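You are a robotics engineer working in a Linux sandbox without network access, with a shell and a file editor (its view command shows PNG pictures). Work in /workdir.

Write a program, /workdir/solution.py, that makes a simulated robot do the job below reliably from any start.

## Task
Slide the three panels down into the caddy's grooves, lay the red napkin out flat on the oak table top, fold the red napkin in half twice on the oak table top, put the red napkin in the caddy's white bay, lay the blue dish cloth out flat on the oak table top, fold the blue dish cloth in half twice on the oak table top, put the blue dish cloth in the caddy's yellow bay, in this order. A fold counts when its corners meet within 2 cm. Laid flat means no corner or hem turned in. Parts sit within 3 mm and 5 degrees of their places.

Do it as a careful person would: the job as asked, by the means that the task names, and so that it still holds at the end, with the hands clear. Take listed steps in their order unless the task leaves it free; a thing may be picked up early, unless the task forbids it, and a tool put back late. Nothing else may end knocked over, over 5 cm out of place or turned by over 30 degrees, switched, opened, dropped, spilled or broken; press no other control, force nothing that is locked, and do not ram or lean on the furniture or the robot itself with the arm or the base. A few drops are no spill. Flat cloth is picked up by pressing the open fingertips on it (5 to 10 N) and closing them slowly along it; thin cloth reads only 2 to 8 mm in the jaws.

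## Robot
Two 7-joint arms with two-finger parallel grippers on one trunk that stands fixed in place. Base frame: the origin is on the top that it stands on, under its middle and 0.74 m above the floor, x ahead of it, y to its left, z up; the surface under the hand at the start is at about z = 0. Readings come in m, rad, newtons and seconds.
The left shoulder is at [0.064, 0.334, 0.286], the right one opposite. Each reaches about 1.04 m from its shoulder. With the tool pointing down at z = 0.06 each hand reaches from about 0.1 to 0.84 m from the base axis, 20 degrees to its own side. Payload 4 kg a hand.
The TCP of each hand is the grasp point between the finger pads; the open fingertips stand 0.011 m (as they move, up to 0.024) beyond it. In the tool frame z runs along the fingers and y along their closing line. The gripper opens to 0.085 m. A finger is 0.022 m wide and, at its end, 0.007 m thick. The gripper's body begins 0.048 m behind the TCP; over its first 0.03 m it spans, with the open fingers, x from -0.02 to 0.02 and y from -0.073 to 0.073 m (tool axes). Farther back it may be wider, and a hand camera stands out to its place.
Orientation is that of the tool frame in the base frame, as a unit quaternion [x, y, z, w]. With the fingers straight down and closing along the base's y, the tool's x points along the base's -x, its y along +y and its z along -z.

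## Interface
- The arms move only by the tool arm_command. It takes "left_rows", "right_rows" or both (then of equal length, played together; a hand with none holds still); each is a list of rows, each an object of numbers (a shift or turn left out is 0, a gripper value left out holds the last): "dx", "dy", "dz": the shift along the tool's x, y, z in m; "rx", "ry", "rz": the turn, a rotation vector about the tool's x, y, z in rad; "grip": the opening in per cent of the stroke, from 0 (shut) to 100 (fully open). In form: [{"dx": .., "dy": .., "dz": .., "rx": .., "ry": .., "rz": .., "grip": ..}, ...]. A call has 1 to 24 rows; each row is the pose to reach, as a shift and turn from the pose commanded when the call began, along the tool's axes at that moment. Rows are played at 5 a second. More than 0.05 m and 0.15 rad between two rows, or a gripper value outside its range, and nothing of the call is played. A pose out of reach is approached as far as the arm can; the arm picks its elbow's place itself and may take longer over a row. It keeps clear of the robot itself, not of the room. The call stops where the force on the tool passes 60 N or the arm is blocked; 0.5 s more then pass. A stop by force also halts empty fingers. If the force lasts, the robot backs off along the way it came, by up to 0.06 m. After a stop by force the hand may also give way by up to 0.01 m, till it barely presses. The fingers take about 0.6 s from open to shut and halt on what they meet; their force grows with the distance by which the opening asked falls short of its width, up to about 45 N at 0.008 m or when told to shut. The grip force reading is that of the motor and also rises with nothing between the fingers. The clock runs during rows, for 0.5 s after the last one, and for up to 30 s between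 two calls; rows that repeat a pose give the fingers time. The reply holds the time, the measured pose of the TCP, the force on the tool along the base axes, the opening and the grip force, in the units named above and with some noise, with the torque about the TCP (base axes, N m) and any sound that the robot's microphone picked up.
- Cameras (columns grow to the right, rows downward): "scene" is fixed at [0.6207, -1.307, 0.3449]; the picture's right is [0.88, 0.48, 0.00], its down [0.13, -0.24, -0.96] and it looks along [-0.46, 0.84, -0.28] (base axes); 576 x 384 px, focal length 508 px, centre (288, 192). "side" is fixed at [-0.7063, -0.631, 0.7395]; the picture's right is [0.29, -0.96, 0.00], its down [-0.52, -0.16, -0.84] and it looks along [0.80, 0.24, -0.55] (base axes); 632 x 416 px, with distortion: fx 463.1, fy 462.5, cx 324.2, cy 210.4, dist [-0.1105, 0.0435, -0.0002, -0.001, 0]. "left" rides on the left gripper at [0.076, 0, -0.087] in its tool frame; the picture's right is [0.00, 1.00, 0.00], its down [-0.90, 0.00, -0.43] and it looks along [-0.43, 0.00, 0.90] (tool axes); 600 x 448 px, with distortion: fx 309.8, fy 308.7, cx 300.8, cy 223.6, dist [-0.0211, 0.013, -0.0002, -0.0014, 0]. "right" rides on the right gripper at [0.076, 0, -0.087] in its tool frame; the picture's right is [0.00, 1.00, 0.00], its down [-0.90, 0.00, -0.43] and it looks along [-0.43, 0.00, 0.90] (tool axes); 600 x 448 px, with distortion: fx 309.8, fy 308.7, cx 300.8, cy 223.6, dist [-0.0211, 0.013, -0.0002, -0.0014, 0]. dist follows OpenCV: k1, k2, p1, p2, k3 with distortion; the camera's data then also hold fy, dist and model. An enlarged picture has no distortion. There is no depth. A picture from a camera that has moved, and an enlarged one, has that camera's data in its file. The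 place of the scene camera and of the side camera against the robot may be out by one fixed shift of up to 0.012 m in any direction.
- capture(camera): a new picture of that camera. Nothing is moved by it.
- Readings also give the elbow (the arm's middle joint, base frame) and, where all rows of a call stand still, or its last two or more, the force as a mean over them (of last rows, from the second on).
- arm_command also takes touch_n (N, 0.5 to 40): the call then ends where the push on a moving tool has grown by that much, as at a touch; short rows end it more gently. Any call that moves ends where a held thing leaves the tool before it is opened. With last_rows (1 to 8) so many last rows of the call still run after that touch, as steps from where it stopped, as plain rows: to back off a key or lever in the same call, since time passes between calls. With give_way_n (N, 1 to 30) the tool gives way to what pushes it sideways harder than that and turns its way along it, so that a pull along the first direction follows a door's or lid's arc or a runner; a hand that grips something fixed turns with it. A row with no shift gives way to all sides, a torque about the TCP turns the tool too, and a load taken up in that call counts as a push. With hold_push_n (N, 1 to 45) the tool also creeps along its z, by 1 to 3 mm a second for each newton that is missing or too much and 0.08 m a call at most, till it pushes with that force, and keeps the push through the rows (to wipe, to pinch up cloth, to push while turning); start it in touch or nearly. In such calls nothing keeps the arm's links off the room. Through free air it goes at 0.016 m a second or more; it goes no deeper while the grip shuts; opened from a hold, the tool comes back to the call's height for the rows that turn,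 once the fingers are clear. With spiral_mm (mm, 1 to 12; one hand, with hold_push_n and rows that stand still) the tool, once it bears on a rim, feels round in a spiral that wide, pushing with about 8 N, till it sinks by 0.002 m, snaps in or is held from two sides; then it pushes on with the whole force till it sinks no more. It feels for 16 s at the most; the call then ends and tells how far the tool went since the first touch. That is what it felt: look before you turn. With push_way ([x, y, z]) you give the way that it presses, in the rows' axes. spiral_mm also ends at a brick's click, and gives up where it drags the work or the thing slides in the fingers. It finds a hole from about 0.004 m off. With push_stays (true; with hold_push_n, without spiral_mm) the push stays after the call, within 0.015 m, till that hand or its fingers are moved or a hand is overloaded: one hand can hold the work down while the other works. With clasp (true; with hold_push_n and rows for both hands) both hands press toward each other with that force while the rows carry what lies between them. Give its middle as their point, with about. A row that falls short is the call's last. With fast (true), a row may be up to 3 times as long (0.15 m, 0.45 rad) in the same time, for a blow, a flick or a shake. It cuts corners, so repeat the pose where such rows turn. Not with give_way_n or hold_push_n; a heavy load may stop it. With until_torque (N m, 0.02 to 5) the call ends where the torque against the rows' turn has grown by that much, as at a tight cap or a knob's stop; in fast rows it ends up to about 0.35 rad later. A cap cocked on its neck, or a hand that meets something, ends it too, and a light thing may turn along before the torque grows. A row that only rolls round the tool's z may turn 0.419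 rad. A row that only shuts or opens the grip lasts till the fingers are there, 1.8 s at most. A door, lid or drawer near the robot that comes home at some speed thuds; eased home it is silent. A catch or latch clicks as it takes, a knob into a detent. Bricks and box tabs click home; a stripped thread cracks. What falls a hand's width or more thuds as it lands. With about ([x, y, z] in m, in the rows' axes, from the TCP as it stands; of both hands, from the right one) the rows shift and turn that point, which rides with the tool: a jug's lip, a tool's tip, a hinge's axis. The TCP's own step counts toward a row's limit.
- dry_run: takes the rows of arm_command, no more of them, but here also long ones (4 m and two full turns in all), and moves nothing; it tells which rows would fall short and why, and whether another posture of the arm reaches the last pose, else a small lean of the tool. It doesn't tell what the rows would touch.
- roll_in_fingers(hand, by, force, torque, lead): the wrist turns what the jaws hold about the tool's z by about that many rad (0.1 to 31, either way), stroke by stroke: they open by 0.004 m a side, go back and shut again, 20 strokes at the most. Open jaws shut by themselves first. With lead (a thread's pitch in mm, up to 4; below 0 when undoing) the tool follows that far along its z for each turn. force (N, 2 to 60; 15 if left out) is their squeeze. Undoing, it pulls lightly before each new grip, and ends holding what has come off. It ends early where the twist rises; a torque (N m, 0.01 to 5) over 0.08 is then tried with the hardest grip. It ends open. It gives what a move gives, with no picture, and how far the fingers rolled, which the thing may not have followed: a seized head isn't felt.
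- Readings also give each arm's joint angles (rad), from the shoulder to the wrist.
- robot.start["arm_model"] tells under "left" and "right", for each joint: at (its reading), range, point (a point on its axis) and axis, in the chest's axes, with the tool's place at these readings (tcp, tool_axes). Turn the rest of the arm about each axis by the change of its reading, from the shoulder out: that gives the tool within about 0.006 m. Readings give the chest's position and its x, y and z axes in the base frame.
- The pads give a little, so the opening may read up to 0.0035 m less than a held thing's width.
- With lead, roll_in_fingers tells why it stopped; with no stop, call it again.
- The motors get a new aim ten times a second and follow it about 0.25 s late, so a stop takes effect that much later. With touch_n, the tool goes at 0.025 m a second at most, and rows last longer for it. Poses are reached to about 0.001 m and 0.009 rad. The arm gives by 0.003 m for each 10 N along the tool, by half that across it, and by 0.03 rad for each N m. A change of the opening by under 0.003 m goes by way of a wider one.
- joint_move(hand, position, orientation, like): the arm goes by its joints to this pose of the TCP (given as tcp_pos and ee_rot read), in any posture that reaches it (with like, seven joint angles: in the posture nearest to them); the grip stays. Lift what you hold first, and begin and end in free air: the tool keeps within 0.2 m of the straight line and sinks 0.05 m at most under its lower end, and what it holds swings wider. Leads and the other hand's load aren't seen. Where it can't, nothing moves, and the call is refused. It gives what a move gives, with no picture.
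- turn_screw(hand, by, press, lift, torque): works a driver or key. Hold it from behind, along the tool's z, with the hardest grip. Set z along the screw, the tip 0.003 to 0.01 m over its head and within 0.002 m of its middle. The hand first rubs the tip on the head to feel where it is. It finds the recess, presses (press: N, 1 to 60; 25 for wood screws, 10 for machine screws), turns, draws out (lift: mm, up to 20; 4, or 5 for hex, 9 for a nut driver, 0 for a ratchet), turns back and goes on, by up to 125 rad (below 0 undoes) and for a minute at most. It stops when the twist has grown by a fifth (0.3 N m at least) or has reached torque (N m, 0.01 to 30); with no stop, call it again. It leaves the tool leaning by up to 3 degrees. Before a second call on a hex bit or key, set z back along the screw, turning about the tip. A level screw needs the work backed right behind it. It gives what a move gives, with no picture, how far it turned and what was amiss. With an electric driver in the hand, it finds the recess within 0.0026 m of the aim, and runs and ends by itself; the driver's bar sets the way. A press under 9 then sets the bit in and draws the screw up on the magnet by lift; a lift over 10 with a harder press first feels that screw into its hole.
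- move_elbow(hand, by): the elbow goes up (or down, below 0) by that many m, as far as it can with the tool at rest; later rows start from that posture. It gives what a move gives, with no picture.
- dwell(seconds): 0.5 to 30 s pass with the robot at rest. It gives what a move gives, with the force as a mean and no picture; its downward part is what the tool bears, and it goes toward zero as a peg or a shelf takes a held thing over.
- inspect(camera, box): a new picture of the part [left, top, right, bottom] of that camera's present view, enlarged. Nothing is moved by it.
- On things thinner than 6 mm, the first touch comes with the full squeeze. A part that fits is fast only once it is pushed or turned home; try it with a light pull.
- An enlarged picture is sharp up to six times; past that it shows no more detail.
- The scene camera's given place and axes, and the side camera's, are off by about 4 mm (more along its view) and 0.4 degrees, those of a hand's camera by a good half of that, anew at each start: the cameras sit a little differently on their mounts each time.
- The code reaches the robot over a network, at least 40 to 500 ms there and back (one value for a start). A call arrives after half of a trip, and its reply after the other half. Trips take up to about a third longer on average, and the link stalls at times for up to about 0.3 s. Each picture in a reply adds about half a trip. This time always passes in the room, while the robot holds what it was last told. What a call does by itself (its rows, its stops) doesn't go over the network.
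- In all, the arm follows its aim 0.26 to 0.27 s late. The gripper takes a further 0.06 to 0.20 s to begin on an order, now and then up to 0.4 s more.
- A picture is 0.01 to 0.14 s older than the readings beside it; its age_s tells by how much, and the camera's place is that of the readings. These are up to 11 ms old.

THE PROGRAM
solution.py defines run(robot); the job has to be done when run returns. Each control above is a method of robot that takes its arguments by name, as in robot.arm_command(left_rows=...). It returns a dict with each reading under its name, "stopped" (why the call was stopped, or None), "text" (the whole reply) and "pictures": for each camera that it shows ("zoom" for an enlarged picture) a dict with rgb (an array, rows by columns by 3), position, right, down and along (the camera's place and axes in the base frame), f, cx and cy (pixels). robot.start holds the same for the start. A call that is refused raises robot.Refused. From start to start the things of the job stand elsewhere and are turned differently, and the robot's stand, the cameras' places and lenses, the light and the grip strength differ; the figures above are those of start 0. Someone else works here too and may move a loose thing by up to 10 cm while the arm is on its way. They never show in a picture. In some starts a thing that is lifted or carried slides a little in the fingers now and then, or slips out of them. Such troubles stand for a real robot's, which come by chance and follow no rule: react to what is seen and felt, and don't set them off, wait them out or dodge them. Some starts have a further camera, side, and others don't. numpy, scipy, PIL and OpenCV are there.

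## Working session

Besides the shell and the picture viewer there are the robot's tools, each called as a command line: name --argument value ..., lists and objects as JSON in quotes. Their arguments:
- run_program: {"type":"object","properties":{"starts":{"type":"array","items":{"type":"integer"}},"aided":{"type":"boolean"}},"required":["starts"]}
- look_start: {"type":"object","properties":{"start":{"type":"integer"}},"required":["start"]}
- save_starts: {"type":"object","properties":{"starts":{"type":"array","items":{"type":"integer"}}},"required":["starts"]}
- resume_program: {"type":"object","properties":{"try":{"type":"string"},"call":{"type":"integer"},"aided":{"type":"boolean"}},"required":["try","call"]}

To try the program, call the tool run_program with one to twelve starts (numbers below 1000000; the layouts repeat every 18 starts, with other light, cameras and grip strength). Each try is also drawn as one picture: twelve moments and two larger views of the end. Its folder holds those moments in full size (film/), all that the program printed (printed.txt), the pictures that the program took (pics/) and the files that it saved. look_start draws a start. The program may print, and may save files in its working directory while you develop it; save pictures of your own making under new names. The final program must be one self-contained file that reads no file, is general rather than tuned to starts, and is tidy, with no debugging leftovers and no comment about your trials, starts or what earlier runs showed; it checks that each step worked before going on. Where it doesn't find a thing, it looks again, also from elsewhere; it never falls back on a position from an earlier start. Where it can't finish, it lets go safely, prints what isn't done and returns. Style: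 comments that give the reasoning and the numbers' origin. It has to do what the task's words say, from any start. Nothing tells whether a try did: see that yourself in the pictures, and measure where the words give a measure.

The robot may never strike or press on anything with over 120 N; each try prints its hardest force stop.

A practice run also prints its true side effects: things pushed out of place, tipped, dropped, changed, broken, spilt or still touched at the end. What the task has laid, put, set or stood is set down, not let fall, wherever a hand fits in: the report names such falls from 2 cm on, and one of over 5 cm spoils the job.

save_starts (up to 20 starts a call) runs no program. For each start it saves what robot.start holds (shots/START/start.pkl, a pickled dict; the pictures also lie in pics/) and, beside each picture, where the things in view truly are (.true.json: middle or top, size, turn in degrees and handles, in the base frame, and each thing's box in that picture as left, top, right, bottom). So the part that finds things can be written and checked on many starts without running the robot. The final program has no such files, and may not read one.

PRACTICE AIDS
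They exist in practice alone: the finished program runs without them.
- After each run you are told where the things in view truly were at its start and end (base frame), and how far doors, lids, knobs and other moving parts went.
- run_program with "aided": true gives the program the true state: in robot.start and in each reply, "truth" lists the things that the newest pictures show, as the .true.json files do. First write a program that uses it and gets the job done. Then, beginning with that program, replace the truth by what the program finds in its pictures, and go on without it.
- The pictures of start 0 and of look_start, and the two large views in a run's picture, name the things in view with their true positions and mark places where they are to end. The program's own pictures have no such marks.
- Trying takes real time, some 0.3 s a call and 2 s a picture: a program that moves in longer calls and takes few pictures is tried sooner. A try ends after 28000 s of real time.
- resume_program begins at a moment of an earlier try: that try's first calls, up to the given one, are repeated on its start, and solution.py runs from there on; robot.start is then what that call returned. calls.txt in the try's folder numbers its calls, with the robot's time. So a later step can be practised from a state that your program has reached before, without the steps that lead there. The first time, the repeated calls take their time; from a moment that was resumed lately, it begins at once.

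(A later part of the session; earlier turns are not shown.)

```bash
cd /workdir && sed -n 270,512p src/e_cloth.py; cat src/f_main.py
```

```text
        To 'plough', it starts behind a flap that lies on top and skims 2 mm high, which turns the flap
        out. To 'draw', it starts on the cloth next to the tip and pulls the last bend straight."""
        if stroke != 'draw':
            reach = 2 * missing + 0.026
            last = min(reach - 0.006, 0.083)
            steps = [(gap, 0.002) for gap in np.linspace(0.012, last, int(last / 0.006) - 1)] + [(last, 0.0)]
        else:
            reach = min(missing + 0.052, 0.09)
            first = reach - missing - 0.012
            steps = [(gap, 0.0005) for gap in np.linspace(first, min(first + missing, 0.083), int(missing / 0.004) + 2)]
        pin, plans = corner + (reach + 0.0035) * inward, []      # a fingertip's middle is 3.5 mm from its pad
        for hand in HANDS:
            for yaw in yaws_for(hand, pin, inward):
                way = [fingertips(pin - (gap / 2 + 0.0035) * inward, (gap / 2 + 0.007) * high / (gap + 0.007), yaw,
                                  high / (gap + 0.007) * inward, gap) for gap, high in steps]
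                now = self.arms.pose(hand)
                if all(reachable(hand, pose) for pose in way):
                    plans.append((abs(yaw - now.yaw) + 10 * norm(now.p[:2] - pin) - 10 * SIDE[hand] * (pin - WORK)[1], hand, way))
        if not plans:
            raise Trouble('the corner is out of reach')
        _, hand, way = min(plans, key=lambda plan: plan[0])
        self.hover({hand: way[0]})
        self.touch_down({hand: way[0]})
        rise = self.arms.pose(hand).p[2] - way[0].p[2]
        self.arms.move({hand: [pose.but(rise=rise) for pose in way[:1] + way + way[-1:] * 2]}, hold_push_n=5)
        self.arms.move({hand: [self.arms.pose(hand).but(rise=rise) for rise in (0.01, 0.055)]}, step=0.03)

    @staticmethod
    def faults(quad, stroke):
        """Where that stroke is due: for each place the hem's true position, the way in, and how much is missing."""
        if stroke != 'hems':
            return [(quad.corners[i], quad.inward[i], quad.missing[i]) for i in turned_in(quad)]
        # The outline doesn't tell which of two opposite hems is turned in, and a stroke at the wrong one does no harm.
        faults = []
        for i, share in product(range(4), (0.5, 0.07, 0.93)):
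            short = CLOTH - (1 - share) * quad.sides[i - 1] - share * quad.sides[(i + 1) % 4]
            inward = perp(unit(quad.edges[i]))
            faults += [(quad.corners[i] + share * quad.edges[i] - short * inward, inward, short)] * int(short > 0.016)
        return faults

    def flatten(self, cloth):
        """One step toward flat. The corners that were held end tucked under; flipped, they curl up and can be ironed out."""
        quad, strokes, self.strokes = cloth.quad(), self.strokes, []
        wide = quad is not None and cloth.area > 0.8 * CLOTH ** 2 and quad.sides.min() > 0.225 and quad.missing.max() < 0.05
        for k, stroke in enumerate(strokes if wide else []):
            if self.faults(quad, stroke):
                DEV['tag'] = stroke  #DEV
                for fault in self.faults(quad, stroke):
                    self.iron(*fault, stroke)
                self.strokes = strokes[k + 1:]
                return
        self.stalls = 0 if wide or cloth.area > self.widest + 0.004 else self.stalls + 1
        self.widest = cloth.area if wide or self.stalls == 2 else max(self.widest, cloth.area)
        if norm(cloth.centre - WORK) > 0.2 or self.stalls == 2:
            DEV['tag'] = 'drag'  #DEV
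            self.drag_out(cloth)
            self.widest = 0.0
        else:
            flip = bool(wide and (cloth.area > 0.88 * CLOTH ** 2 or self.was_wide))
            DEV['tag'] = 'flip' if flip else 'spread'  #DEV
            self.spread(cloth, flip)
            self.strokes = ['hems', 'plough', 'draw', 'plough', 'draw'] * flip
        self.was_wide = wide

    # Folding

    @staticmethod
    def plan_fold(quad, line, insets, splay, way):
        """Both hands on the fold line, that far in from its two ends, and their path: (merit, grips, lifts, lays) or None.

        Close together, the hands must splay, that is lean apart."""
        line, breadth, length = quad.axis(line)
        top, offsets = length / 2 + 0.025, {1: breadth / 2 - insets[0], -1: breadth / 2 - insets[1]}
        plans = []
        for end in (1, -1):      # the end that the left hand takes
            out = {h: end * SIDE[h] * line for h in HANDS}
            arm = {h: offsets[end * SIDE[h]] * out[h] for h in HANDS}
            for yaws in product(*(yaws_for(h, quad.centre + arm[h], perp(line), splay * out[h]) for h in HANDS)):
                yaw = dict(zip(HANDS, yaws))

                def hands(centre, z, turn=0.0, lean=UPRIGHT, gap=None):
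                    return {h: fingertips(centre + turned(arm[h], turn), z, yaw[h] + turn, splay * turned(out[h], turn) + lean, gap) for h in HANDS}
                grips, start = hands(quad.centre, 0, gap=PINCH), WORK - 0.13 * way
                turn = wrap(heading(way) - heading(perp(line)), np.pi)
                lifts = [hands(quad.centre + f * (start - quad.centre), top, f * turn) for f in np.linspace(0, 1, 7)]
                lays = [hands(start + x * way, z, turn, lean * way) for x, z, lean in ((0.01, top - 0.03, 0), (0.14, 0.019, 0.5), (0.17, 0.013, 0.5))]
                stages = [grips] + lifts[::3] + lays
                room = min(map(clearance, stages))
                if room > 0.012 and all(reachable(h, stage[h]) for stage in stages for h in HANDS):
                    margin = min(ease(h, stage[h]) for stage in stages for h in HANDS)
                    plans.append((min(room, 0.04) + min(margin, 0.06) - 0.015 * abs(turn), grips, lifts, lays))
        return max(plans, key=lambda plan: plan[0], default=None)

    def pinch_both_layers(self, grips, first):
        """A pinch takes the top layer alone, except at the first fold, where the two are one.

        So the hand there goes first and raises a tent. The other shuts round the tent's ridge without pressing."""
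        arms, second = self.arms, OTHER[first]
        out = unit((grips[first].p - grips[second].p)[:2])
        foot = grips[second].p + finger_length(PINCH) * grips[second].R[:, 2]
        around = fingertips(foot, 0, grips[second].yaw, grips[second].lean - 0.25 * out, 0.06)
        self.hover({first: grips[first], second: around})
        arms.move({first: grips[first].but(rise=0.011), second: around.but(rise=0.014)}, step=0.02)
        self.pinch({first: grips[first]})
        span = norm((arms.tips(first) - foot)[:2])
        arms.move({first: [fingertips(foot[:2] + np.sqrt(span ** 2 - z ** 2) * out, z, grips[first].yaw, grips[first].lean)
                           for z in (0.017, 0.034, 0.05)]}, step=0.01)
        arms.move({second: around.but(rise=0.0022 + 0.011 * np.sin(norm(around.lean)))}, step=0.01)      # the fingers' low edges 2 mm up
        self.shut({second: around})

    def fold(self, cloth):
        """Lifts the cloth by its fold line, so that the halves hang even, and lays it down trailing.

        The first fold comes to lie on the left and the second on the far side, so the hands work side by side after it."""
        arms, quad, way = self.arms, cloth.quad(), X if self.folds else Y
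        plans = [self.plan_fold(quad, Y, (0.018, 0.042), 0.26, way)] if self.folds else \
            [self.plan_fold(quad, line, (0.022, 0.022), 0.0, way) for line in (X, Y)]
        plan = max(filter(None, plans), key=lambda plan: plan[0], default=None)
        if plan is None:
            self.folds = -1
            return self.spread(cloth, False)
        _, grips, lifts, lays = plan
        draw(cloth, [(g.p[:2], perp(direction(g.yaw)), PINCH) for g in grips.values()])  #DEV
        if self.folds:
            self.pinch_both_layers(grips, 'left')
        else:
            self.hover(grips)
            self.pinch(grips)
        arms.move({h: [stage[h] for stage in lifts] for h in HANDS}, step=0.03)
        state(arms, 'lifted'); peek(arms, (arms.tips('left') + arms.tips('right')) / 2 - [0, 0, 0.06], 0.17, 'zhang')  #DEV
        arms.move({h: [stage[h] for stage in lays] for h in HANDS}, step=0.02)
        # Opened a little, the rear finger tips the pinched ridge forward on its way out.
        arms.move({h: [pose.but(gap=0.013), pose.but(gap=0.021), pose.but(shift=0.035 * way, rise=0.03),
                       pose.but(shift=0.035 * way, z=CRUISE, lean=lifts[-1][h].lean)] for h, pose in lays[-1].items()}, step=0.02)
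        self.let_go_at = [WORK + 0.07 * (Y + self.folds * X)]

    # Putting away

    def take_folded(self, cloth):
        """Leaves all four layers clamped in the right hand, at the middle of the second fold.

        No finger gets under cloth that lies flat, so the left hand first raises that fold by the end where all layers meet."""
        arms, quad = self.arms, cloth.quad()
        i = np.argmax(quad.edges @ Y)
        along, side = unit(quad.edges[i]), -perp(unit(quad.edges[i]))
        spots = {'left': quad.corners[i] + quad.edges[i] - 0.016 * along - 0.019 * side,
                 'right': quad.corners[i] + quad.edges[i] / 2 - 0.004 * along - 0.002 * side}
        # The wrists lean apart, and the cameras face away from each other.
        grips = {h: fingertips(spots[h], 0, heading(along) + np.pi * (h == 'left'), 0.33 * SIDE[h] * along, gap) for h, gap in zip(HANDS, (PINCH, 0.06))}
        if not all(reachable(h, grips[h]) for h in HANDS) or clearance(grips) < 0.012:
            self.folds = -1
            raise Trouble('the folded cloth lies out of reach')
        draw(cloth, [(spots[h], side, grips[h].gap) for h in HANDS])  #DEV
        self.hover(grips, 0.05)
        self.pinch({'left': grips['left']})
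        arms.move({'left': arms.pose('left').but(rise=0.04, shift=0.006 * side)}, step=0.01)
        arms.move({'right': grips['right'].but(rise=0.009)}, step=0.01)
        self.shut({'right': grips['right']})
        arms.move({'right': arms.pose('right').but(rise=0.025)}, step=0.01)
        left = arms.pose('left')
        arms.move({'left': [left.but(gap=0.015), left.but(gap=0.025), left.but(shift=0.05 * along, rise=0.03),
                            left.but(shift=0.16 * along, z=CRUISE)]}, step=0.02)
        arms.move({'right': arms.pose('right').but(z=0.22, lean=-0.15 * along)}, step=0.025)      # the lean at which the fold hangs level

    def put_away(self, cloth):
        """Carries the folded cloth to its bay and lays it in, trailing."""
        arms = self.arms

        def bay_pose(x, z):
            """Across the caddy and away from the arm's base, with the wrist tipped that way.

            The grip is 15 mm off the fold's middle, toward the camera."""
            yaw = np.pi + wrap(self.panels.caddy.yaw, np.pi)
            way, front = perp(direction(yaw)), -direction(yaw)
            return fingertips(self.panels.caddy.bay(self.colour) + x * way + 0.015 * front, FLOOR + z, yaw, 0.42 * way + 0.15 * front)

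        self.take_folded(cloth)
        peek(arms, arms.pose('right').p - [0, 0, 0.07], 0.13, 'zcarry')  #DEV
        arms.travel({'right': bay_pose(-0.035, 0.2), 'left': PARKED['left']})
        arms.move({'right': [bay_pose(-0.035, 0.2)] * 2})
        picture = arms.picture('right')
        show(picture, 'zhover', True); say('hover', self.panels.caddy.edge_points(picture, 4)[3])  #DEV
        if self.panels.caddy.edge_points(picture, 4)[3] < 0.3:
            self.panels.look_at_caddy()
            arms.travel({'right': bay_pose(-0.035, 0.2)})
        self.place = self.panels.caddy.bay(self.colour)
        # The hem hangs 117 mm below the fingertips. It goes toward the wall only when it is below the rim,
        # and lands there; the hand then comes down at 45 degrees.
        path = ((-0.035, 0.136), (-0.068, 0.132), (-0.068, 0.12), (0.024, 0.025), (0.036, 0.014))
        arms.move({'right': [bay_pose(x, z) for x, z in path]}, step=0.015)
        state(arms, 'in bay')  #DEV
        arms.move({'right': [bay_pose(*path[-1]).but(gap=gap) for gap in (0.015, 0.028, 0.028)] + [bay_pose(0.058, z) for z in (0.04, 0.15)]}, step=0.02)

    def is_put_away(self):
        """True if all the dye lies inside the bay, in a patch of the folded cloth's size."""
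        caddy, bay = self.panels.caddy, self.panels.caddy.bay(self.colour)
        picture = self.arms.look_down('right', bay, 0.5, np.pi / 2)
        view = TopView(picture, bay, 0.2, FLOOR + 0.005)
        dye = opened(view.redrawn(dye_mask(picture['rgb'], picture['oak'], self.colour)), 2)
        cv2.imwrite(keep(picture, self.colour + 'bay'), view.rgb[:, :, ::-1])  #DEV
        peek(self.arms, at(bay, FLOOR), 0.13, 'zbay', 'right')  #DEV
        if dye.sum() * view.scale ** 2 < 0.008:
            return False
        points = view.place(np.argwhere(dye)[:, ::-1]) - bay
        extent = max(np.abs(points @ caddy.along).max(), np.abs(points @ perp(caddy.along)).max())
        sides = cv2.minAreaRect(points.astype(np.float32))[1]
        say('BAY extent %.0f sides %.0f %.0f' % (1e3 * extent, 1e3 * sides[0], 1e3 * sides[1]), 'middle', f3(points.mean(0)))  #DEV
        return extent < 0.103 and CLOTH / 2 - 0.018 < min(sides) and max(sides) < CLOTH / 2 + 0.02

    def advance(self):
        """Looks, and takes the step that is due. Each fold counts only if the one before was seen to be neat."""
        if self.place is not WORK and self.is_put_away():
            return True
        cloth = self.look()
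        folds = neat_folds(cloth)
        self.folds = folds if folds is not None and folds <= self.folds + 1 else -1
        report(cloth, self); dev_guard()  #DEV
        if 'fold' in cloth.name: peek(self.arms, at(cloth.centre - 0.05 * Y, 0), 0.13 if cloth.area < 0.03 else 0.19, 'zlow')  #DEV
        if self.folds < 0:
            self.flatten(cloth)
        elif self.folds < 2:
            DEV['tag'] = 'fold%d' % (self.folds + 1)  #DEV
            self.fold(cloth)
            if self.folds == 1:
                self.panels.look_at_caddy()      # it is loose, and may have shifted since it was last seen
        else:
            self.put_away(cloth)
        return False

    def run(self):
        upset = False
        for _ in range(80):
            try:
                if upset:
                    self.free_hands()
                upset = False
                if self.advance():
                    return
            except Trouble as trouble:
                say('TROUBLE', trouble); state(self.arms); dev_guard(trouble)  #DEV
                upset = True
        raise GiveUp('it has not come to lie in its bay, neatly folded')
# ---------------------------------------------------------------------------------------------
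# The job
# ---------------------------------------------------------------------------------------------

def run(robot):
    arms = Arms(robot)
    panels = PanelJob(arms)
    napkin, dish_cloth = ClothJob(arms, panels, 'red'), ClothJob(arms, panels, 'blue')
    steps = [('sliding the panels into the grooves', panels),
             ('laying out, folding and putting away the red napkin', napkin),
             ('laying out, folding and putting away the blue dish cloth', dish_cloth),
             ('making sure that the red napkin still lies folded in its bay', napkin)]
    try:
        while steps:
            steps[0][1].run()
            say('PANELS DONE' if len(steps) == 4 else 'STEP DONE')  #DEV
            steps.pop(0)
        print('The job is done.')
    except GiveUp as reason:
        print('Stopped, as %s. Not done: %s.' % (reason, '; '.join(name for name, _ in steps)))
    try:
        if steps:
            steps[0][1].free_hands()
        arms.park()
    except Trouble as trouble:
        print('The hands are not parked: %s.' % trouble)
```

```bash
cd /workdir && cat dev/hooks.py dev/exp18.py dev/build.py dev/cl.sh dev/pre.txt
```

```text
import time, pickle, traceback
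LOG = open('log.txt', 'w'); DEV = dict(rng=np.random.default_rng(), n=0, k=0, t0=time.time(), truth=None, clock=0)
def f3(v): return np.round(np.asarray(v, float), 3).tolist()
def say(*a): print('#%d t=%.0f' % (DEV['n'], DEV['clock']), *a, file=LOG, flush=True)
def dev_call(arms, control, r):
    DEV['n'] += 1; DEV['clock'] = arms.reading['clock']
    if r.get('truth'): DEV['truth'] = r['truth']
    extra = [l for l in r['text'].splitlines() if not l.startswith(('clock', 'left_', 'right_', 'chest', 'left joints', 'right joints', 'taken', 'truth')) and 'as much as was asked' not in l and 'of its own' not in l and 'stops so far' not in l]
    if extra: say([e[:200] for e in extra])
def state(arms, txt=''):
    say(txt, 'real=%.0f' % (time.time() - DEV['t0']), ' | '.join('%s %s w%.4f F%s j%.1f' % (h[0], f3(arms.pose(h).p), arms.width(h), np.round(arms.force(h), 1).tolist(), arms.reading[h + '_joint angles'][2]) for h in HANDS))
def keep(pic, name, raw=True):
    DEV['k'] += 1
    if raw:
        q = dict(pic); q['rgb'] = cv2.imencode('.png', pic['rgb'])[1]; q['truth'] = DEV['truth']
        pickle.dump(q, open('p%03d_%s.pkl' % (DEV['k'], name), 'wb'))
    return 'x%03d_%s.jpg' % (DEV['k'], name)
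def show(pic, name, raw=False):
    cv2.imwrite(keep(pic, name, raw), pic['rgb'][:, :, ::-1])
def draw(cl, marks=(), txt=''):
    im = cl.view.rgb.copy(); px = lambda p: tuple(np.round(cl.view.pixel(p)).astype(int).tolist())
    if cl.area:
        for t in cl.tips(): cv2.putText(im, '%.1f' % t.quality, px(t.p - 0.012 * t.inward), 0, 0.4, (0, 255, 0), 1)
        q = cl.quad()
        if q is not None:
            for c, m in zip(q.corners, q.missing):
                cv2.circle(im, px(c), 2, (255, 255, 0), -1); cv2.putText(im, '%.0f' % (1000 * m), px(c + 0.03 * unit(cl.centre - c)), 0, 0.5, (255, 255, 0), 1)
            txt = ' '.join('%.0f' % (1000 * s) for s in q.sides) + ' b%.0f ' % (1000 * q.bulge) + txt
        for p, d, w in marks:
            for sgn in (1, -1):
                f = p + sgn * d * w / 2
                cv2.line(im, px(f - 0.011 * perp(d)), px(f + 0.011 * perp(d)), (0, 255, 255), 2)
    cv2.putText(im, 'A%.0f %s' % (cl.area * 1e4, txt), (5, im.shape[0] - 10), 0, 0.7, (255, 255, 255), 2)
    cv2.imwrite(cl.name, im[:, :, ::-1])
def start_id(robot):
    T = [(0.3864, -0.5839), (0.3881, -0.4924), (0.4156, -0.6272), (0.4261, -0.46), (0.4894, -0.5042), (0.4327, -0.4873), (0.4948, -0.5669), (0.4672, -0.5176), (0.4114, -0.6301), (0.4568, -0.5859), (0.4342, -0.589), (0.4111, -0.4734), (0.4644, -0.5921), (0.4607, -0.6277), (0.4963, -0.5318), (0.4828, -0.577), (0.3738, -0.4907), (0.4478, -0.5532)]
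    return int(np.argmin(np.linalg.norm(np.array(T) - robot.start['right_tcp_pos'][:2], axis=1)))
def peek(arms, P3, half, name, cam='scene'):
    pic = arms.robot.start['pictures'].get(cam)
    if cam in HANDS:
        p, R = arms.frame(cam)
        pic = dict(position=p + R @ CAMERA, right=R @ [0, 1, 0], down=R @ [-0.903, 0, -0.43], along=R @ [-0.43, 0, 0.903], f=309.8, cx=300.8, cy=223.6, rgb=np.zeros((448, 600)))
    u, v = project(pic, P3); r = pic['f'] * half / norm(np.asarray(P3) - pic['position']); H, Wd = pic['rgb'].shape[:2]
    box = [np.clip(u - r, 0, Wd - 20), np.clip(v - 0.75 * r, 0, H - 20), np.clip(u + r, 20, Wd), np.clip(v + 0.75 * r, 20, H)]
    z = arms.picture(cam, box)
    if cam in HANDS: z = dict(rgb=z['rgb'][::-1, ::-1])
    show(z, name)
def true_panel(arms, tag, xy=None):
    arms.call('capture', camera='scene'); p, R = arms.frame('right'); p = p if xy is None else at(xy, 0.04)
    T = [t for t in DEV['truth'] or [] if t['name'] == 'caddy panel']; C = [t for t in DEV['truth'] or [] if t['name'] == 'linen caddy']
    if not T: return say(tag, 'no truth')
    t = min(T, key=lambda t: norm(np.array(t['centre']) - p)); u = direction(arms.pose('right').yaw); d = np.array(t['centre']) - p
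    say('TRUE', tag, 'along %.1f across %.1f dz %.1f' % (1e3 * d[:2] @ u, 1e3 * d[:2] @ perp(u), 1e3 * d[2]), t['yaw'], t['tilt'], t['foot_top_z'], C and (C[0]['centre'][:2], C[0]['yaw']))
def dev_carry(job): pass
def dev_fallen(job, pictures, middle, axes, share, grips):
    ims = []; g = min(grips, key=lambda g: g[0]) if grips else None
    for pic in pictures:
        im = pic['rgb'].copy(); C = project(pic, middle + PANEL_CORNERS @ axes.T)
        cv2.polylines(im, [cv2.convexHull(C.astype(np.int32))], True, (255, 0, 255), 1)
        if g is not None:
            for u in project(pic, g[2].p + gripper_points(g[2].gap)[:40] @ g[2].R.T): cv2.circle(im, tuple(u.astype(int).tolist()), 1, (0, 255, 255), -1)
        ims.append(im)
    show(dict(rgb=np.hstack(ims)), 'fallen')
    T = [t for t in DEV['truth'] or [] if t['name'] == 'caddy panel']; t = min(T, key=lambda t: norm(t['centre'] - middle), default=None)
    say('FALLEN', f3(middle), 'normal', np.round(axes[:, 1], 2), 'up', np.round(axes[:, 2], 2), 'share %.2f' % share, 'cost', g and (round(g[0], 2), round(g[1], 4), g[3], g[4]), 'true', t and (t['centre'], t['tilt']))
def report(cl, job):
    q = cl.quad(); mm = lambda v: ' '.join('%.0f' % (1000 * g) for g in v)
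    say('RESULT', cl.name[1:-4], 'folds', job.folds, 'A%.0f' % (cl.area * 1e4), '' if q is None else 's %s m %s b %s g%.0f' % (mm(q.sides), mm(q.missing), mm(q.blunt), 1e3 * q.bulge))

def dev_guard(trouble=None):
    if trouble is not None:
        DEV.setdefault('troubles', []).append(str(trouble)[:25]); T = DEV['troubles']
        if len(T) >= 4 and len(set(T[-4:])) == 1 and 'missed' not in T[-1] and 'slipped' not in T[-1]: raise GiveUp('same trouble')
    if time.time() - DEV['t0'] > DEV.get('limit', 1e9): raise GiveUp('time')
_main = run
def run(robot):
    DEV['limit'] = 4000; jobs = []
    init = ClothJob.__init__
    def keep_job(self, *a): init(self, *a); jobs.append(self)
    ClothJob.__init__ = keep_job
    _main(robot)
    if time.time() - DEV['t0'] < 2800 and jobs[1].place is not WORK:
        job = jobs[start_id(robot) % 2]; say('FORCED REDO', job.colour)
        try:
            job.folds = -1; job.flatten(job.look()); job.run(); say('REDO DONE')
        except (GiveUp, Trouble) as e: say('REDO', repr(e))
        job.arms.park()
"""build.py [exp.py | final | dev] : writes solution.py"""
import sys, glob, re
mode = sys.argv[1] if len(sys.argv) > 1 else 'dev'
src = '\n\n'.join(open(f).read().rstrip('\n') + '\n' for f in sorted(glob.glob('/workdir/src/*.py')))
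if mode == 'final':
    src = ''.join(l for l in src.splitlines(True) if '#DEV' not in l)
else:
    src += open('/workdir/dev/hooks.py').read()
    if mode != 'dev': src += open(mode).read()
    src += '''
_run = run
def run(robot):
    try: _run(robot)
    except Exception: say(traceback.format_exc()); print('EXC', traceback.format_exc().splitlines()[-1])
    say('END real=%.0f' % (time.time() - DEV['t0']))
'''
out = sys.argv[2] if len(sys.argv) > 2 else '/workdir/solution.py'
open(out, 'w').write(src); compile(src, 'solution', 'exec')
print(len(src.splitlines()), 'lines')
#!/bin/bash
# cl.sh run start [lines]: compact cloth log
sed -n '/PANELS DONE/,$p' runs/$1_start$2/log.txt | grep -v '  real=\|lifted\|PANELS' | sed 's/^#[0-9]* t=//; s/RESULT //; s/; the commanded pose.*//; s/pinched real=[0-9]* l .*\] w\(0.0[0-9]*\) F.*| r .*\] w\(0.0[0-9]*\) F.*/P(\1,\2)/; s/P(0.08[0-9]*,/P(/; s/,0.08[0-9]*)/)/; s/folds /f/' | awk '/ P\(/{p=p" "$2; next}{print $0 p; p=""}' | sed 's/P(0.0/(./g; s/,0.0/,./g' | cut -c1-170 | head -${3:-40}
def _r(self): self.caddy = Caddy([0.19, -0.545], 0.1); self.filled = {-1, 0, 1}; self.stand = Stand([0.08, -0.82], 0)
PanelJob.run = _r
PanelJob.look_at_caddy = lambda s: None
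```

```bash
cd /workdir && cat src/d_panels.py
```

```text
# ---------------------------------------------------------------------------------------------
# Panels. Only the right hand reaches the caddy.
# ---------------------------------------------------------------------------------------------

GRIP_HEIGHT = TALL - 0.02        # TCP above a held panel's foot: the fingertips stay 6 mm above the stand's rails
PASS = 0.028                     # opening that passes over a panel and between its neighbours
OVERVIEWS = ((0.17, -0.66), (0.2, -0.8), (0.32, -0.5), (0.05, -0.6), (0.45, -0.7), (0.4, -0.2), (0.4, 0.1))
CLEAR_SPOT = np.array([0.42, -0.12])      # free oak, where a panel is set down to be taken anew


def gripper_points(gap):
    """Points on fingers, knuckles and camera housing (tool frame), at that opening."""
    tip, half = finger_length(gap), gap / 2
    slabs = [(0.011, half, half + 0.007, tip), (0.011, half, half + 0.009, tip - 0.015), (0.011, half, half + 0.016, tip - 0.033),
             (0.02, half, half + 0.03, -0.04), (0.02, 0.0, 0.073, -0.055)]
    points = [[x, side * y, z] for wide, inner, outer, z in slabs for side in (-1, 1)
              for x in np.linspace(-wide, wide, 5) for y in np.linspace(inner, outer, 4)]
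    return np.array(points + [[x, y, -0.06] for x in (0.05, 0.08, 0.11) for y in (-0.03, 0, 0.03)])


class PanelJob:
    """Slides the three panels into the caddy's grooves."""

    def __init__(self, arms):
        self.arms, self.caddy, self.stand = arms, None, None
        self.filled, self.standing = set(), []
        self.drags, self.missed, self.nudged = 0, False, False
        self.dice = np.random.default_rng(0)      # so that a second attempt is not the first one over again

    def look(self, xy, height=0.5, yaw=np.pi / 2):
        picture = self.arms.look_down('right', xy, height, yaw if xy[1] < -0.3 else np.pi)
        show(picture, 'look', True)  #DEV
        return picture

    def find_caddy(self):
        """Finds the caddy. Views half a turn apart also tell how the hand camera sits on its mount."""
        for xy in OVERVIEWS:
            pictures = [self.look(xy, 0.6)]
            caddy = Caddy.find(pictures[0], xy)
            if caddy is not None:
                pictures += [self.look(caddy.xy, 0.5, 1.45 * np.pi), self.look(caddy.xy - 0.04 * Y)]
                error = caddy.fit(pictures, calibrate=True)
                if caddy.match > 0.5:
                    self.caddy = caddy
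                    self.arms.camera_error['right'] = self.arms.camera_error.get('right', 0) + error
                    return
        raise GiveUp('the caddy is not to be seen')

    def look_at_caddy(self, along=0.0):
        picture, self.nudged = self.look(self.caddy.groove(along) - 0.04 * Y), False
        self.caddy.fit([picture])
        if self.caddy.match < 0.5:
            self.find_caddy()
            picture = self.look(self.caddy.groove(along) - 0.04 * Y)
        return picture

    def in_groove(self, index):
        return Panel(self.caddy.groove(index), self.caddy.yaw + np.pi / 2, FLOOR)

    def is_seated(self, index):
        """Seen at a slant, a panel's top stands out against oak or floor; 3 mm too high, it misses by a pixel or two."""
        picture = self.look_at_caddy(0.65 * np.sign(self.caddy.along[0]) * (index == 0))
        share = self.in_groove(index).edge_points(picture, 2)[3]
        say('seated?', index, share)  #DEV
        return share > 0.55

    def known(self):
        return [self.in_groove(index) for index in self.filled] + self.standing

    def known_green(self):
        return self.caddy.solids()[:-1] + [solid for panel in self.known() for solid in panel.solids()]

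    def standing_at(self, picture, xy, yaw):
        """The panel that stands near xy, in the stand or on the table, or None."""
        in_stand = self.stand is None or norm(xy - CLEAR_SPOT) > 0.2
        panel = Panel(xy, yaw, STAND if in_stand else 0.0)
        panel.fit([picture])
        return panel if panel.match > 0.6 else None

    def survey(self, places):
        """Looks at these places in turn till a panel is found. Returns a standing one, or the patch of a fallen one."""
        for xy in places:
            picture = self.look(xy, 0.5 if xy is places[0] else 0.6)
            shown = [panel for panel in self.standing if norm(panel.xy - xy) < 0.15]
            self.standing = [panel for panel in self.standing if panel not in shown]
            self.standing += filter(None, (self.standing_at(picture, panel.xy, panel.yaw) for panel in shown))
            for middle, length, width, _ in green_patches(picture, xy, self.known_green(), STAND + 0.045):
                if 0.17 < norm(length) < 0.23 and width < 0.045 and not self.caddy.height(middle):
                    self.standing += filter(None, [self.standing_at(picture, middle, heading(length))])
            if self.stand is None and len(self.standing) == 3:
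                self.stand = Stand(np.mean([panel.xy for panel in self.standing], 0), self.standing[0].yaw)
            patches = green_patches(picture, xy, self.known_green(), 0.02)
            say('survey', f3(xy), len(self.standing), [round(p[3] * 1e4, 1) for p in patches])  #DEV
            if patches and patches[0][3] > 0.0008:
                return patches[0]
            if self.standing and (len(self.standing) + len(self.filled) >= 3 or xy is places[-1]):
                return None
        raise GiveUp('no panel is to be seen')

    def holds(self, hand, width):
        return abs(self.arms.width(hand) - width + 0.001) < 0.004      # the pads give a little

    def holds_something(self, hand):
        return 0.004 < self.arms.width(hand) < 0.075 and self.arms.reading[hand + '_grip_force'] > 5

    def take(self, panel, lean):
        """Grips a standing panel at the middle of its top and draws it up."""
        yaw = np.pi + wrap(panel.yaw, np.pi)

        def grip(rise, gap=None):
            return Pose(at(panel.xy, panel.foot + GRIP_HEIGHT + rise), yaw, -lean * direction(yaw), gap)
        self.arms.travel({'right': grip(0.055, PASS)})
        self.arms.move({'right': grip(0.055)})
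        before = panel.xy.copy()
        panel.fit([self.arms.picture('right')])
        if panel.match < 0.6 or norm(panel.xy - before) > 0.008:
            raise Trouble('the panel is not where it was')
        yaw = np.pi + wrap(panel.yaw, np.pi)
        self.arms.move({'right': [grip(0.04), grip(0)]}, step=0.01, touch_n=5)
        if self.arms.pose('right').p[2] > grip(0.003).p[2]:
            raise Trouble('the fingers met something')
        self.arms.move({'right': [grip(0, gap) for gap in (0.02, 0.012, 0, 0)]})
        if not self.holds('right', THICK):
            raise Trouble('the grip missed the panel')
        self.standing.remove(panel)
        self.arms.move({'right': grip(0.03)}, step=0.015)

    def slide_in(self, index, lean):
        """One end first, as there is about 0.5 mm of play and a push on one end turns the panel in the pads.

        The end under the camera goes in 8 mm lower and 5 mm short of its groove's back. Drawn up to
        that back, it brings the other end over its groove. The loose caddy yields by what is left."""
        arms = self.arms
        yaw = np.pi / 2 + wrap(self.caddy.yaw, np.pi)
        out, tilt = -direction(yaw), 0.04
        corner = self.caddy.groove(index) + (LONG / 2 - 0.005) * out

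        def pose(z, aside=0.0, swing=0.0, tilt=tilt):
            """With the leading corner at height z, and the other end swung round it."""
            u = turned(out, swing / LONG)
            return Pose(at(corner + aside * perp(out) - (LONG / 2 - GRIP_HEIGHT * tilt) * u, z + GRIP_HEIGHT + LONG / 2 * tilt),
                        yaw + swing / LONG, (lean + tilt) * u)

        def height():
            return arms.pose('right').p[2] - pose(0).p[2]

        def lower(z):
            return arms.move({'right': pose(z)}, step=0.004, touch_n=1.8)

        def twist():
            return np.array(arms.reading['right_ft_torque'][:2]) @ perp(out)

        sweep = np.array([0.25, 0.5, 0.75, 1, 1, 0.65, 0.35, 0, -0.25, -0.5, -0.75, -1, -1, -0.5, 0, 0])
        arms.travel({'right': pose(RIM + 0.03)})
        dev_carry(self)  #DEV
        arms.move({'right': pose(RIM + 0.03)})
        if self.caddy.edge_points(arms.picture('right'), 4)[3] < 0.4:
            raise Trouble('the caddy is not where it was')
        rim = None      # the height at which the second end rests on the rim
        for attempt in range(9):
            # A weak grip lets the panel turn before a touch is felt, so the torque is heeded too.
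            if not lower(RIM - 0.016 if rim is None else rim - 0.007) and abs(twist()) < 0.1:
                break
            arms.bear('right', [arms.pose('right')] * 4, 2)
            z = height()
            if z > RIM + 0.008:
                raise Trouble('the panel has slid down in the fingers')
            say('slide', attempt, 'z %.1f T %.2f' % (1e3 * (z - RIM), twist()))  #DEV
            if twist() < -0.08:       # the leading end bears: feel sideways for its groove
                arms.bear('right', [pose(z, aside=(0.002 + 0.0003 * attempt) * s) for s in sweep], 2)
            elif twist() > 0.06 or z < RIM - 0.008:
                if rim is not None:
                    arms.bear('right', [pose(z, swing=(0.002 + 0.0003 * attempt) * s) for s in sweep], 2)
                    if height() < rim - 0.004:
                        break
                rim, z = z if rim is None else rim, z + 0.001
                arms.move({'right': pose(z)})
                start, corner = arms.pose('right').p[:2], corner + 0.011 * out
                arms.move({'right': pose(z)}, step=0.0012, touch_n=2)
                corner = corner + ((arms.pose('right').p[:2] - start) @ out - 0.011) * out
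                say('  drawn %.1f' % (1e3 * (arms.pose('right').p[:2] - start) @ out))  #DEV
        else:
            raise Trouble('the panel does not enter')
        arms.move({'right': [pose(height(), tilt=0), pose(FLOOR - 0.005, tilt=0)]}, step=0.004, touch_n=10)
        true_panel(arms, 'seat')  #DEV
        self.release('right', PASS)

    def release(self, hand, gap):
        now = self.arms.pose(hand)
        half_way = (gap + self.arms.width(hand)) / 2
        self.arms.move({hand: [now.but(gap=half_way), now.but(gap=gap), now, now.but(p=now.p - 0.05 * now.R[:, 2])]}, step=0.025)

    def lift(self, hand):
        """A panel weighs 1 N; one that pulls harder is fast in the caddy, and is let go of."""
        start = self.arms.pose(hand)
        if self.arms.move({hand: start.but(rise=0.05)}, step=0.005, touch_n=4):
            state(self.arms, 'lift')  #DEV
            self.arms.move({hand: start}, step=0.005)
            self.release(hand, min(self.arms.width(hand) + 0.02, STROKE))
            raise Trouble('the panel is stuck')

    def set_down(self, hand, pose, gap):
        """Takes what the hand holds to that pose, lowers it till it bears and lets go."""
        self.arms.travel({hand: pose.but(z=0.13), OTHER[hand]: ASIDE[OTHER[hand]]})
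        self.arms.move({hand: pose.but(z=0.022)}, step=0.005, touch_n=8)
        self.release(hand, gap)

    def grips_on_fallen(self, middle, axes):
        """Grips on a panel that lies anyhow: over its foot and top edge, or on its faces.

        Each is (cost, how far the hand would run into things, pose, width, whether ready to hand over)."""
        along, normal, up = axes.T
        around = [self.caddy] + self.known() + [self.stand] * (self.stand is not None)
        grips = []
        for closing, width, down, reach, depths in ((up, TALL, normal, THICK / 2, (0.024, 0.016, 0.011, 0.0075)),
                                                    (normal, THICK, up, TALL / 2, (0.035, 0.027, 0.02))):
            down, gap = -down * np.sign(down[2]), min(width + 0.018, STROKE)
            points = gripper_points(gap)
            roll = np.clip(np.arctan2(closing[2], -down[2]), -0.5, 0.5)      # what would set the fingers upright
            for x, pitch, turn, depth, side in product((0, 0.02, -0.02, 0.034, -0.034, 0.045, -0.045), (0, 0.3, -0.3),
                                                       (0, roll / 2, roll), depths, (1, -1)):
                y = side * (np.cos(turn) * closing + np.sin(turn) * down)
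                z = np.cos(pitch) * (np.cos(turn) * down - np.sin(turn) * closing) + np.sin(pitch) * along
                tips = middle + x * along + (depth - reach + abs(np.sin(turn)) * width / 2) * z
                pose = Pose.from_axes(tips - finger_length(gap) * z, np.stack([np.cross(y, z), y, z], 1), gap)
                low = yaw_range('right', pose)[0]
                pose = pose.but(yaw=low + (pose.yaw - low) % (2 * np.pi))
                if z[2] < -0.6 and all(reachable('right', p) for p in (pose, pose.but(z=CRUISE))):
                    body = pose.p + points @ pose.R.T
                    sunk = max(0.0, (np.max([thing.height(body[:, :2]) for thing in around], 0) - body[:, 2]).max())
                    # Flat, with its top edge at the tool's -y and gripped off its middle, it leaves room for the left hand.
                    ready = width == TALL and side < 0 and pitch == turn == 0 and abs(x) == 0.034 and abs(normal[2]) > 0.99
                    grips.append((300 * sunk + 10 * abs(x) + abs(pitch) + abs(turn) + z[2] - 10 * depth - ready, sunk, pose, width, ready))
        return grips

    def drag_free(self, middle, axes):
        """Presses shut fingertips on a panel that leaves the jaws no room, and draws it toward more room."""
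        offset = middle[:2] - self.caddy.xy
        aside, along = offset @ perp(self.caddy.along), unit(axes[:2, 0]) * np.sign(axes[0, 0])
        if abs(aside) < BEAM:
            way = [0.03 * unit(self.caddy.groove(0.5 * np.sign(offset @ self.caddy.along)) - middle[:2])]
        else:       # out of the lane between caddy and stand, then away from the caddy
            out = max(0.04, 0.27 - middle[0]) * along
            way = [out, out + 0.03 * np.sign(aside) * perp(self.caddy.along)]
        pose = fingertips(middle, middle[2], np.pi + wrap(heading(along), np.pi), gap=0.0)
        self.arms.travel({'right': pose.but(rise=0.04)})
        self.arms.move({'right': pose.but(rise=-0.005)}, step=0.005, touch_n=3)
        self.arms.bear('right', [self.arms.pose('right').but(shift=shift) for shift in [0 * X] + way], 5, step=0.008)

    def rescue(self, patch):
        """Gets a panel that has fallen or jammed a step nearer to standing on clear oak. Returns where to look next."""
        xy, length = patch[:2]
        pictures = [self.look(xy + shift, 0.45) for shift in (-0.11 * X - 0.03 * Y, 0.11 * X - 0.03 * Y, 0.1 * Y)]
        middle, axes, share = fit_fallen(pictures, self.known_green(), xy, heading(length))
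        for index in {-1, 0, 1} - self.filled:      # it may have dropped right into a groove
            if norm(middle - at(self.caddy.groove(index), FLOOR + TALL / 2)) < 0.02 and self.is_seated(index):
                self.filled.add(index)
                return []
        if share < 0.6:
            raise Trouble('something green is there, but no panel')
        grips, self.nudged = self.grips_on_fallen(middle, axes), True      # the caddy is loose, and may shift in the rescue
        dev_fallen(self, pictures, middle, axes, share, grips)  #DEV
        _, sunk, pose, width, ready = min(grips, key=lambda grip: grip[0] + 0.05 * self.dice.random(), default=(0, 1, 0, 0, 0))
        if sunk > 0.003 + 0.004 * self.drags or self.missed:
            self.drags, self.missed = self.drags + 1, False
            self.drag_free(middle, axes)
            return [self.arms.pose('right').p[:2]]
        back, self.missed = -pose.R[:, 2], True
        self.arms.travel({'right': pose.but(p=pose.p + 0.06 * back)})
        beyond = np.clip((pose.p - middle) @ back + 0.001 + (TALL - width) / 2, 0.002, 0.01)      # deeper, if there is room after all
        self.arms.move({'right': [pose.but(p=pose.p + 0.02 * back), pose.but(p=pose.p - beyond * back)]}, step=0.006, touch_n=5)
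        now = self.arms.pose('right')
        self.arms.move({'right': [now.but(p=now.p + (0.001 + finger_length(max(gap, width)) - finger_length(pose.gap)) * back, gap=gap)
                                  for gap in (pose.gap - 0.006, pose.gap - 0.012, width, width - 0.015, width - 0.015)]})
        state(self.arms, 'rescue grip')  #DEV
        if self.arms.width('right') < max(width - 0.01, 0.004) or self.arms.width('right') > width + 0.006:
            self.release('right', pose.gap)
            raise Trouble('the grip missed the panel')
        self.drags, self.missed = 0, False
        self.lift('right')
        if ready:
            self.hand_over(pose.R.T @ (middle - now.p))
        elif width == TALL:      # laid flat on clear oak, it is ready for that grip
            self.set_down('right', Pose(at(CLEAR_SPOT, 0), np.pi, gap=None).but(lean=self.level_lean(pose.R.T @ axes[:, 1])), STROKE)
        else:                    # held upright it just stands; held upside down it is tipped over
            self.set_down('right', Pose(at(CLEAR_SPOT, 0), np.pi, UPRIGHT if axes[2, 2] > 0 else 0.5 * Y), 0.06)
        return [CLEAR_SPOT]

    @staticmethod
    def level_lean(normal):
        """The lean at which a hand at yaw pi holds a panel level, given the panel's normal in the tool frame."""
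        return np.array([normal[0], -normal[1]]) * np.sign(normal[2])

    def hand_over(self, middle):
        """The right hand turns a panel that it holds by its edges upright; the left takes it and stands it up."""
        upright = Pose(at(CLEAR_SPOT + 0.09 * Y, 0.15), np.pi, -np.pi / 2 * Y)
        self.arms.travel({'right': upright.but(z=CRUISE, lean=UPRIGHT), 'left': ASIDE['left']})
        self.arms.move({'right': upright})
        p, R = self.arms.frame('right')
        spot = p + R @ (middle + [0.021 * np.sign(middle[0]), 0, 0])      # 55 mm from the right hand's finger
        grip = Pose(at(spot, spot[2] - TALL / 2 + GRIP_HEIGHT), np.pi, gap=0.035)
        self.arms.move({'left': [grip.but(shift=0.12 * Y, rise=0.08), grip.but(rise=0.06)]})
        self.arms.move({'left': grip}, step=0.01, touch_n=5)
        self.arms.move({'left': [self.arms.pose('left').but(gap=gap) for gap in (0.025, 0.015, 0, 0)]})
        state(self.arms, 'handed')  #DEV
        if not self.holds('left', THICK):
            raise Trouble('the left hand missed the panel')
        self.release('right', STROKE)
        self.arms.move({'right': [upright.but(shift=-0.12 * Y), ASIDE['right'].but(z=0.2, yaw=np.pi)]})
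        self.set_down('left', Pose(at(CLEAR_SPOT + 0.06 * Y, 0), np.pi), 0.05)

    def free_hands(self):
        """After trouble: an empty hand makes way, and what a hand still holds is set down on clear oak."""
        holding = [hand for hand in HANDS if self.holds_something(hand)]
        if len(holding) == 2:
            self.release(holding.pop(), STROKE)
        for hand in holding:
            other = self.arms.pose(OTHER[hand])
            self.arms.move({OTHER[hand]: other.but(shift=0.06 * SIDE[OTHER[hand]] * Y, z=max(other.p[2], CRUISE))})
            if self.arms.pose(hand).p[2] < 0.1:
                self.lift(hand)
            self.set_down(hand, Pose(at(CLEAR_SPOT, 0), np.pi), min(self.arms.width(hand) + 0.04, STROKE))

    def fill_next(self):
        """Takes the standing panel nearest to hand to the free groove nearest to the robot. Returns where to look next."""
        index = min({-1, 0, 1} - self.filled, key=lambda index: self.caddy.groove(index)[0])
        if self.nudged:
            self.look_at_caddy()
        yaw = np.pi / 2 + wrap(self.caddy.yaw, np.pi)
        # Close to its own base the arm needs the wrist tipped outward, in the panel's plane.
        lean = next((lean for lean in np.arange(0, 0.6, 0.05)
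                     if reachable('right', Pose(at(self.caddy.groove(index), 0.06), yaw, -lean * direction(yaw)))), 0.0)
        self.take(min(self.standing, key=lambda panel: (panel.foot, norm(panel.xy - self.caddy.xy))), lean)
        self.slide_in(index, lean)
        if not self.is_seated(index):
            return [self.caddy.groove(0.0 if index else 0.7)]
        self.filled.add(index)
        return []

    def run(self):
        places, upset = [np.array(OVERVIEWS[1])], False
        for _ in range(24):
            try:
                if upset:
                    self.free_hands()
                    self.arms.park()
                if self.caddy is None:
                    self.find_caddy()
                elif upset:
                    self.look_at_caddy()
                upset = False
                patch = self.survey(places + [np.array(xy) for xy in OVERVIEWS]) if places or not self.standing else None
                places = self.fill_next() if patch is None else self.rescue(patch)
                if len(self.filled) == 3:
                    return
            except Trouble as trouble:
                say('TROUBLE', trouble); state(self.arms, 'grip force %s' % self.arms.reading['right_grip_force'])  #DEV
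                places, upset = [self.arms.pose('right').p[:2]] * (not self.holds_something('right')) + [CLEAR_SPOT], True
        raise GiveUp('%d of the panels are in their grooves' % len(self.filled))
```

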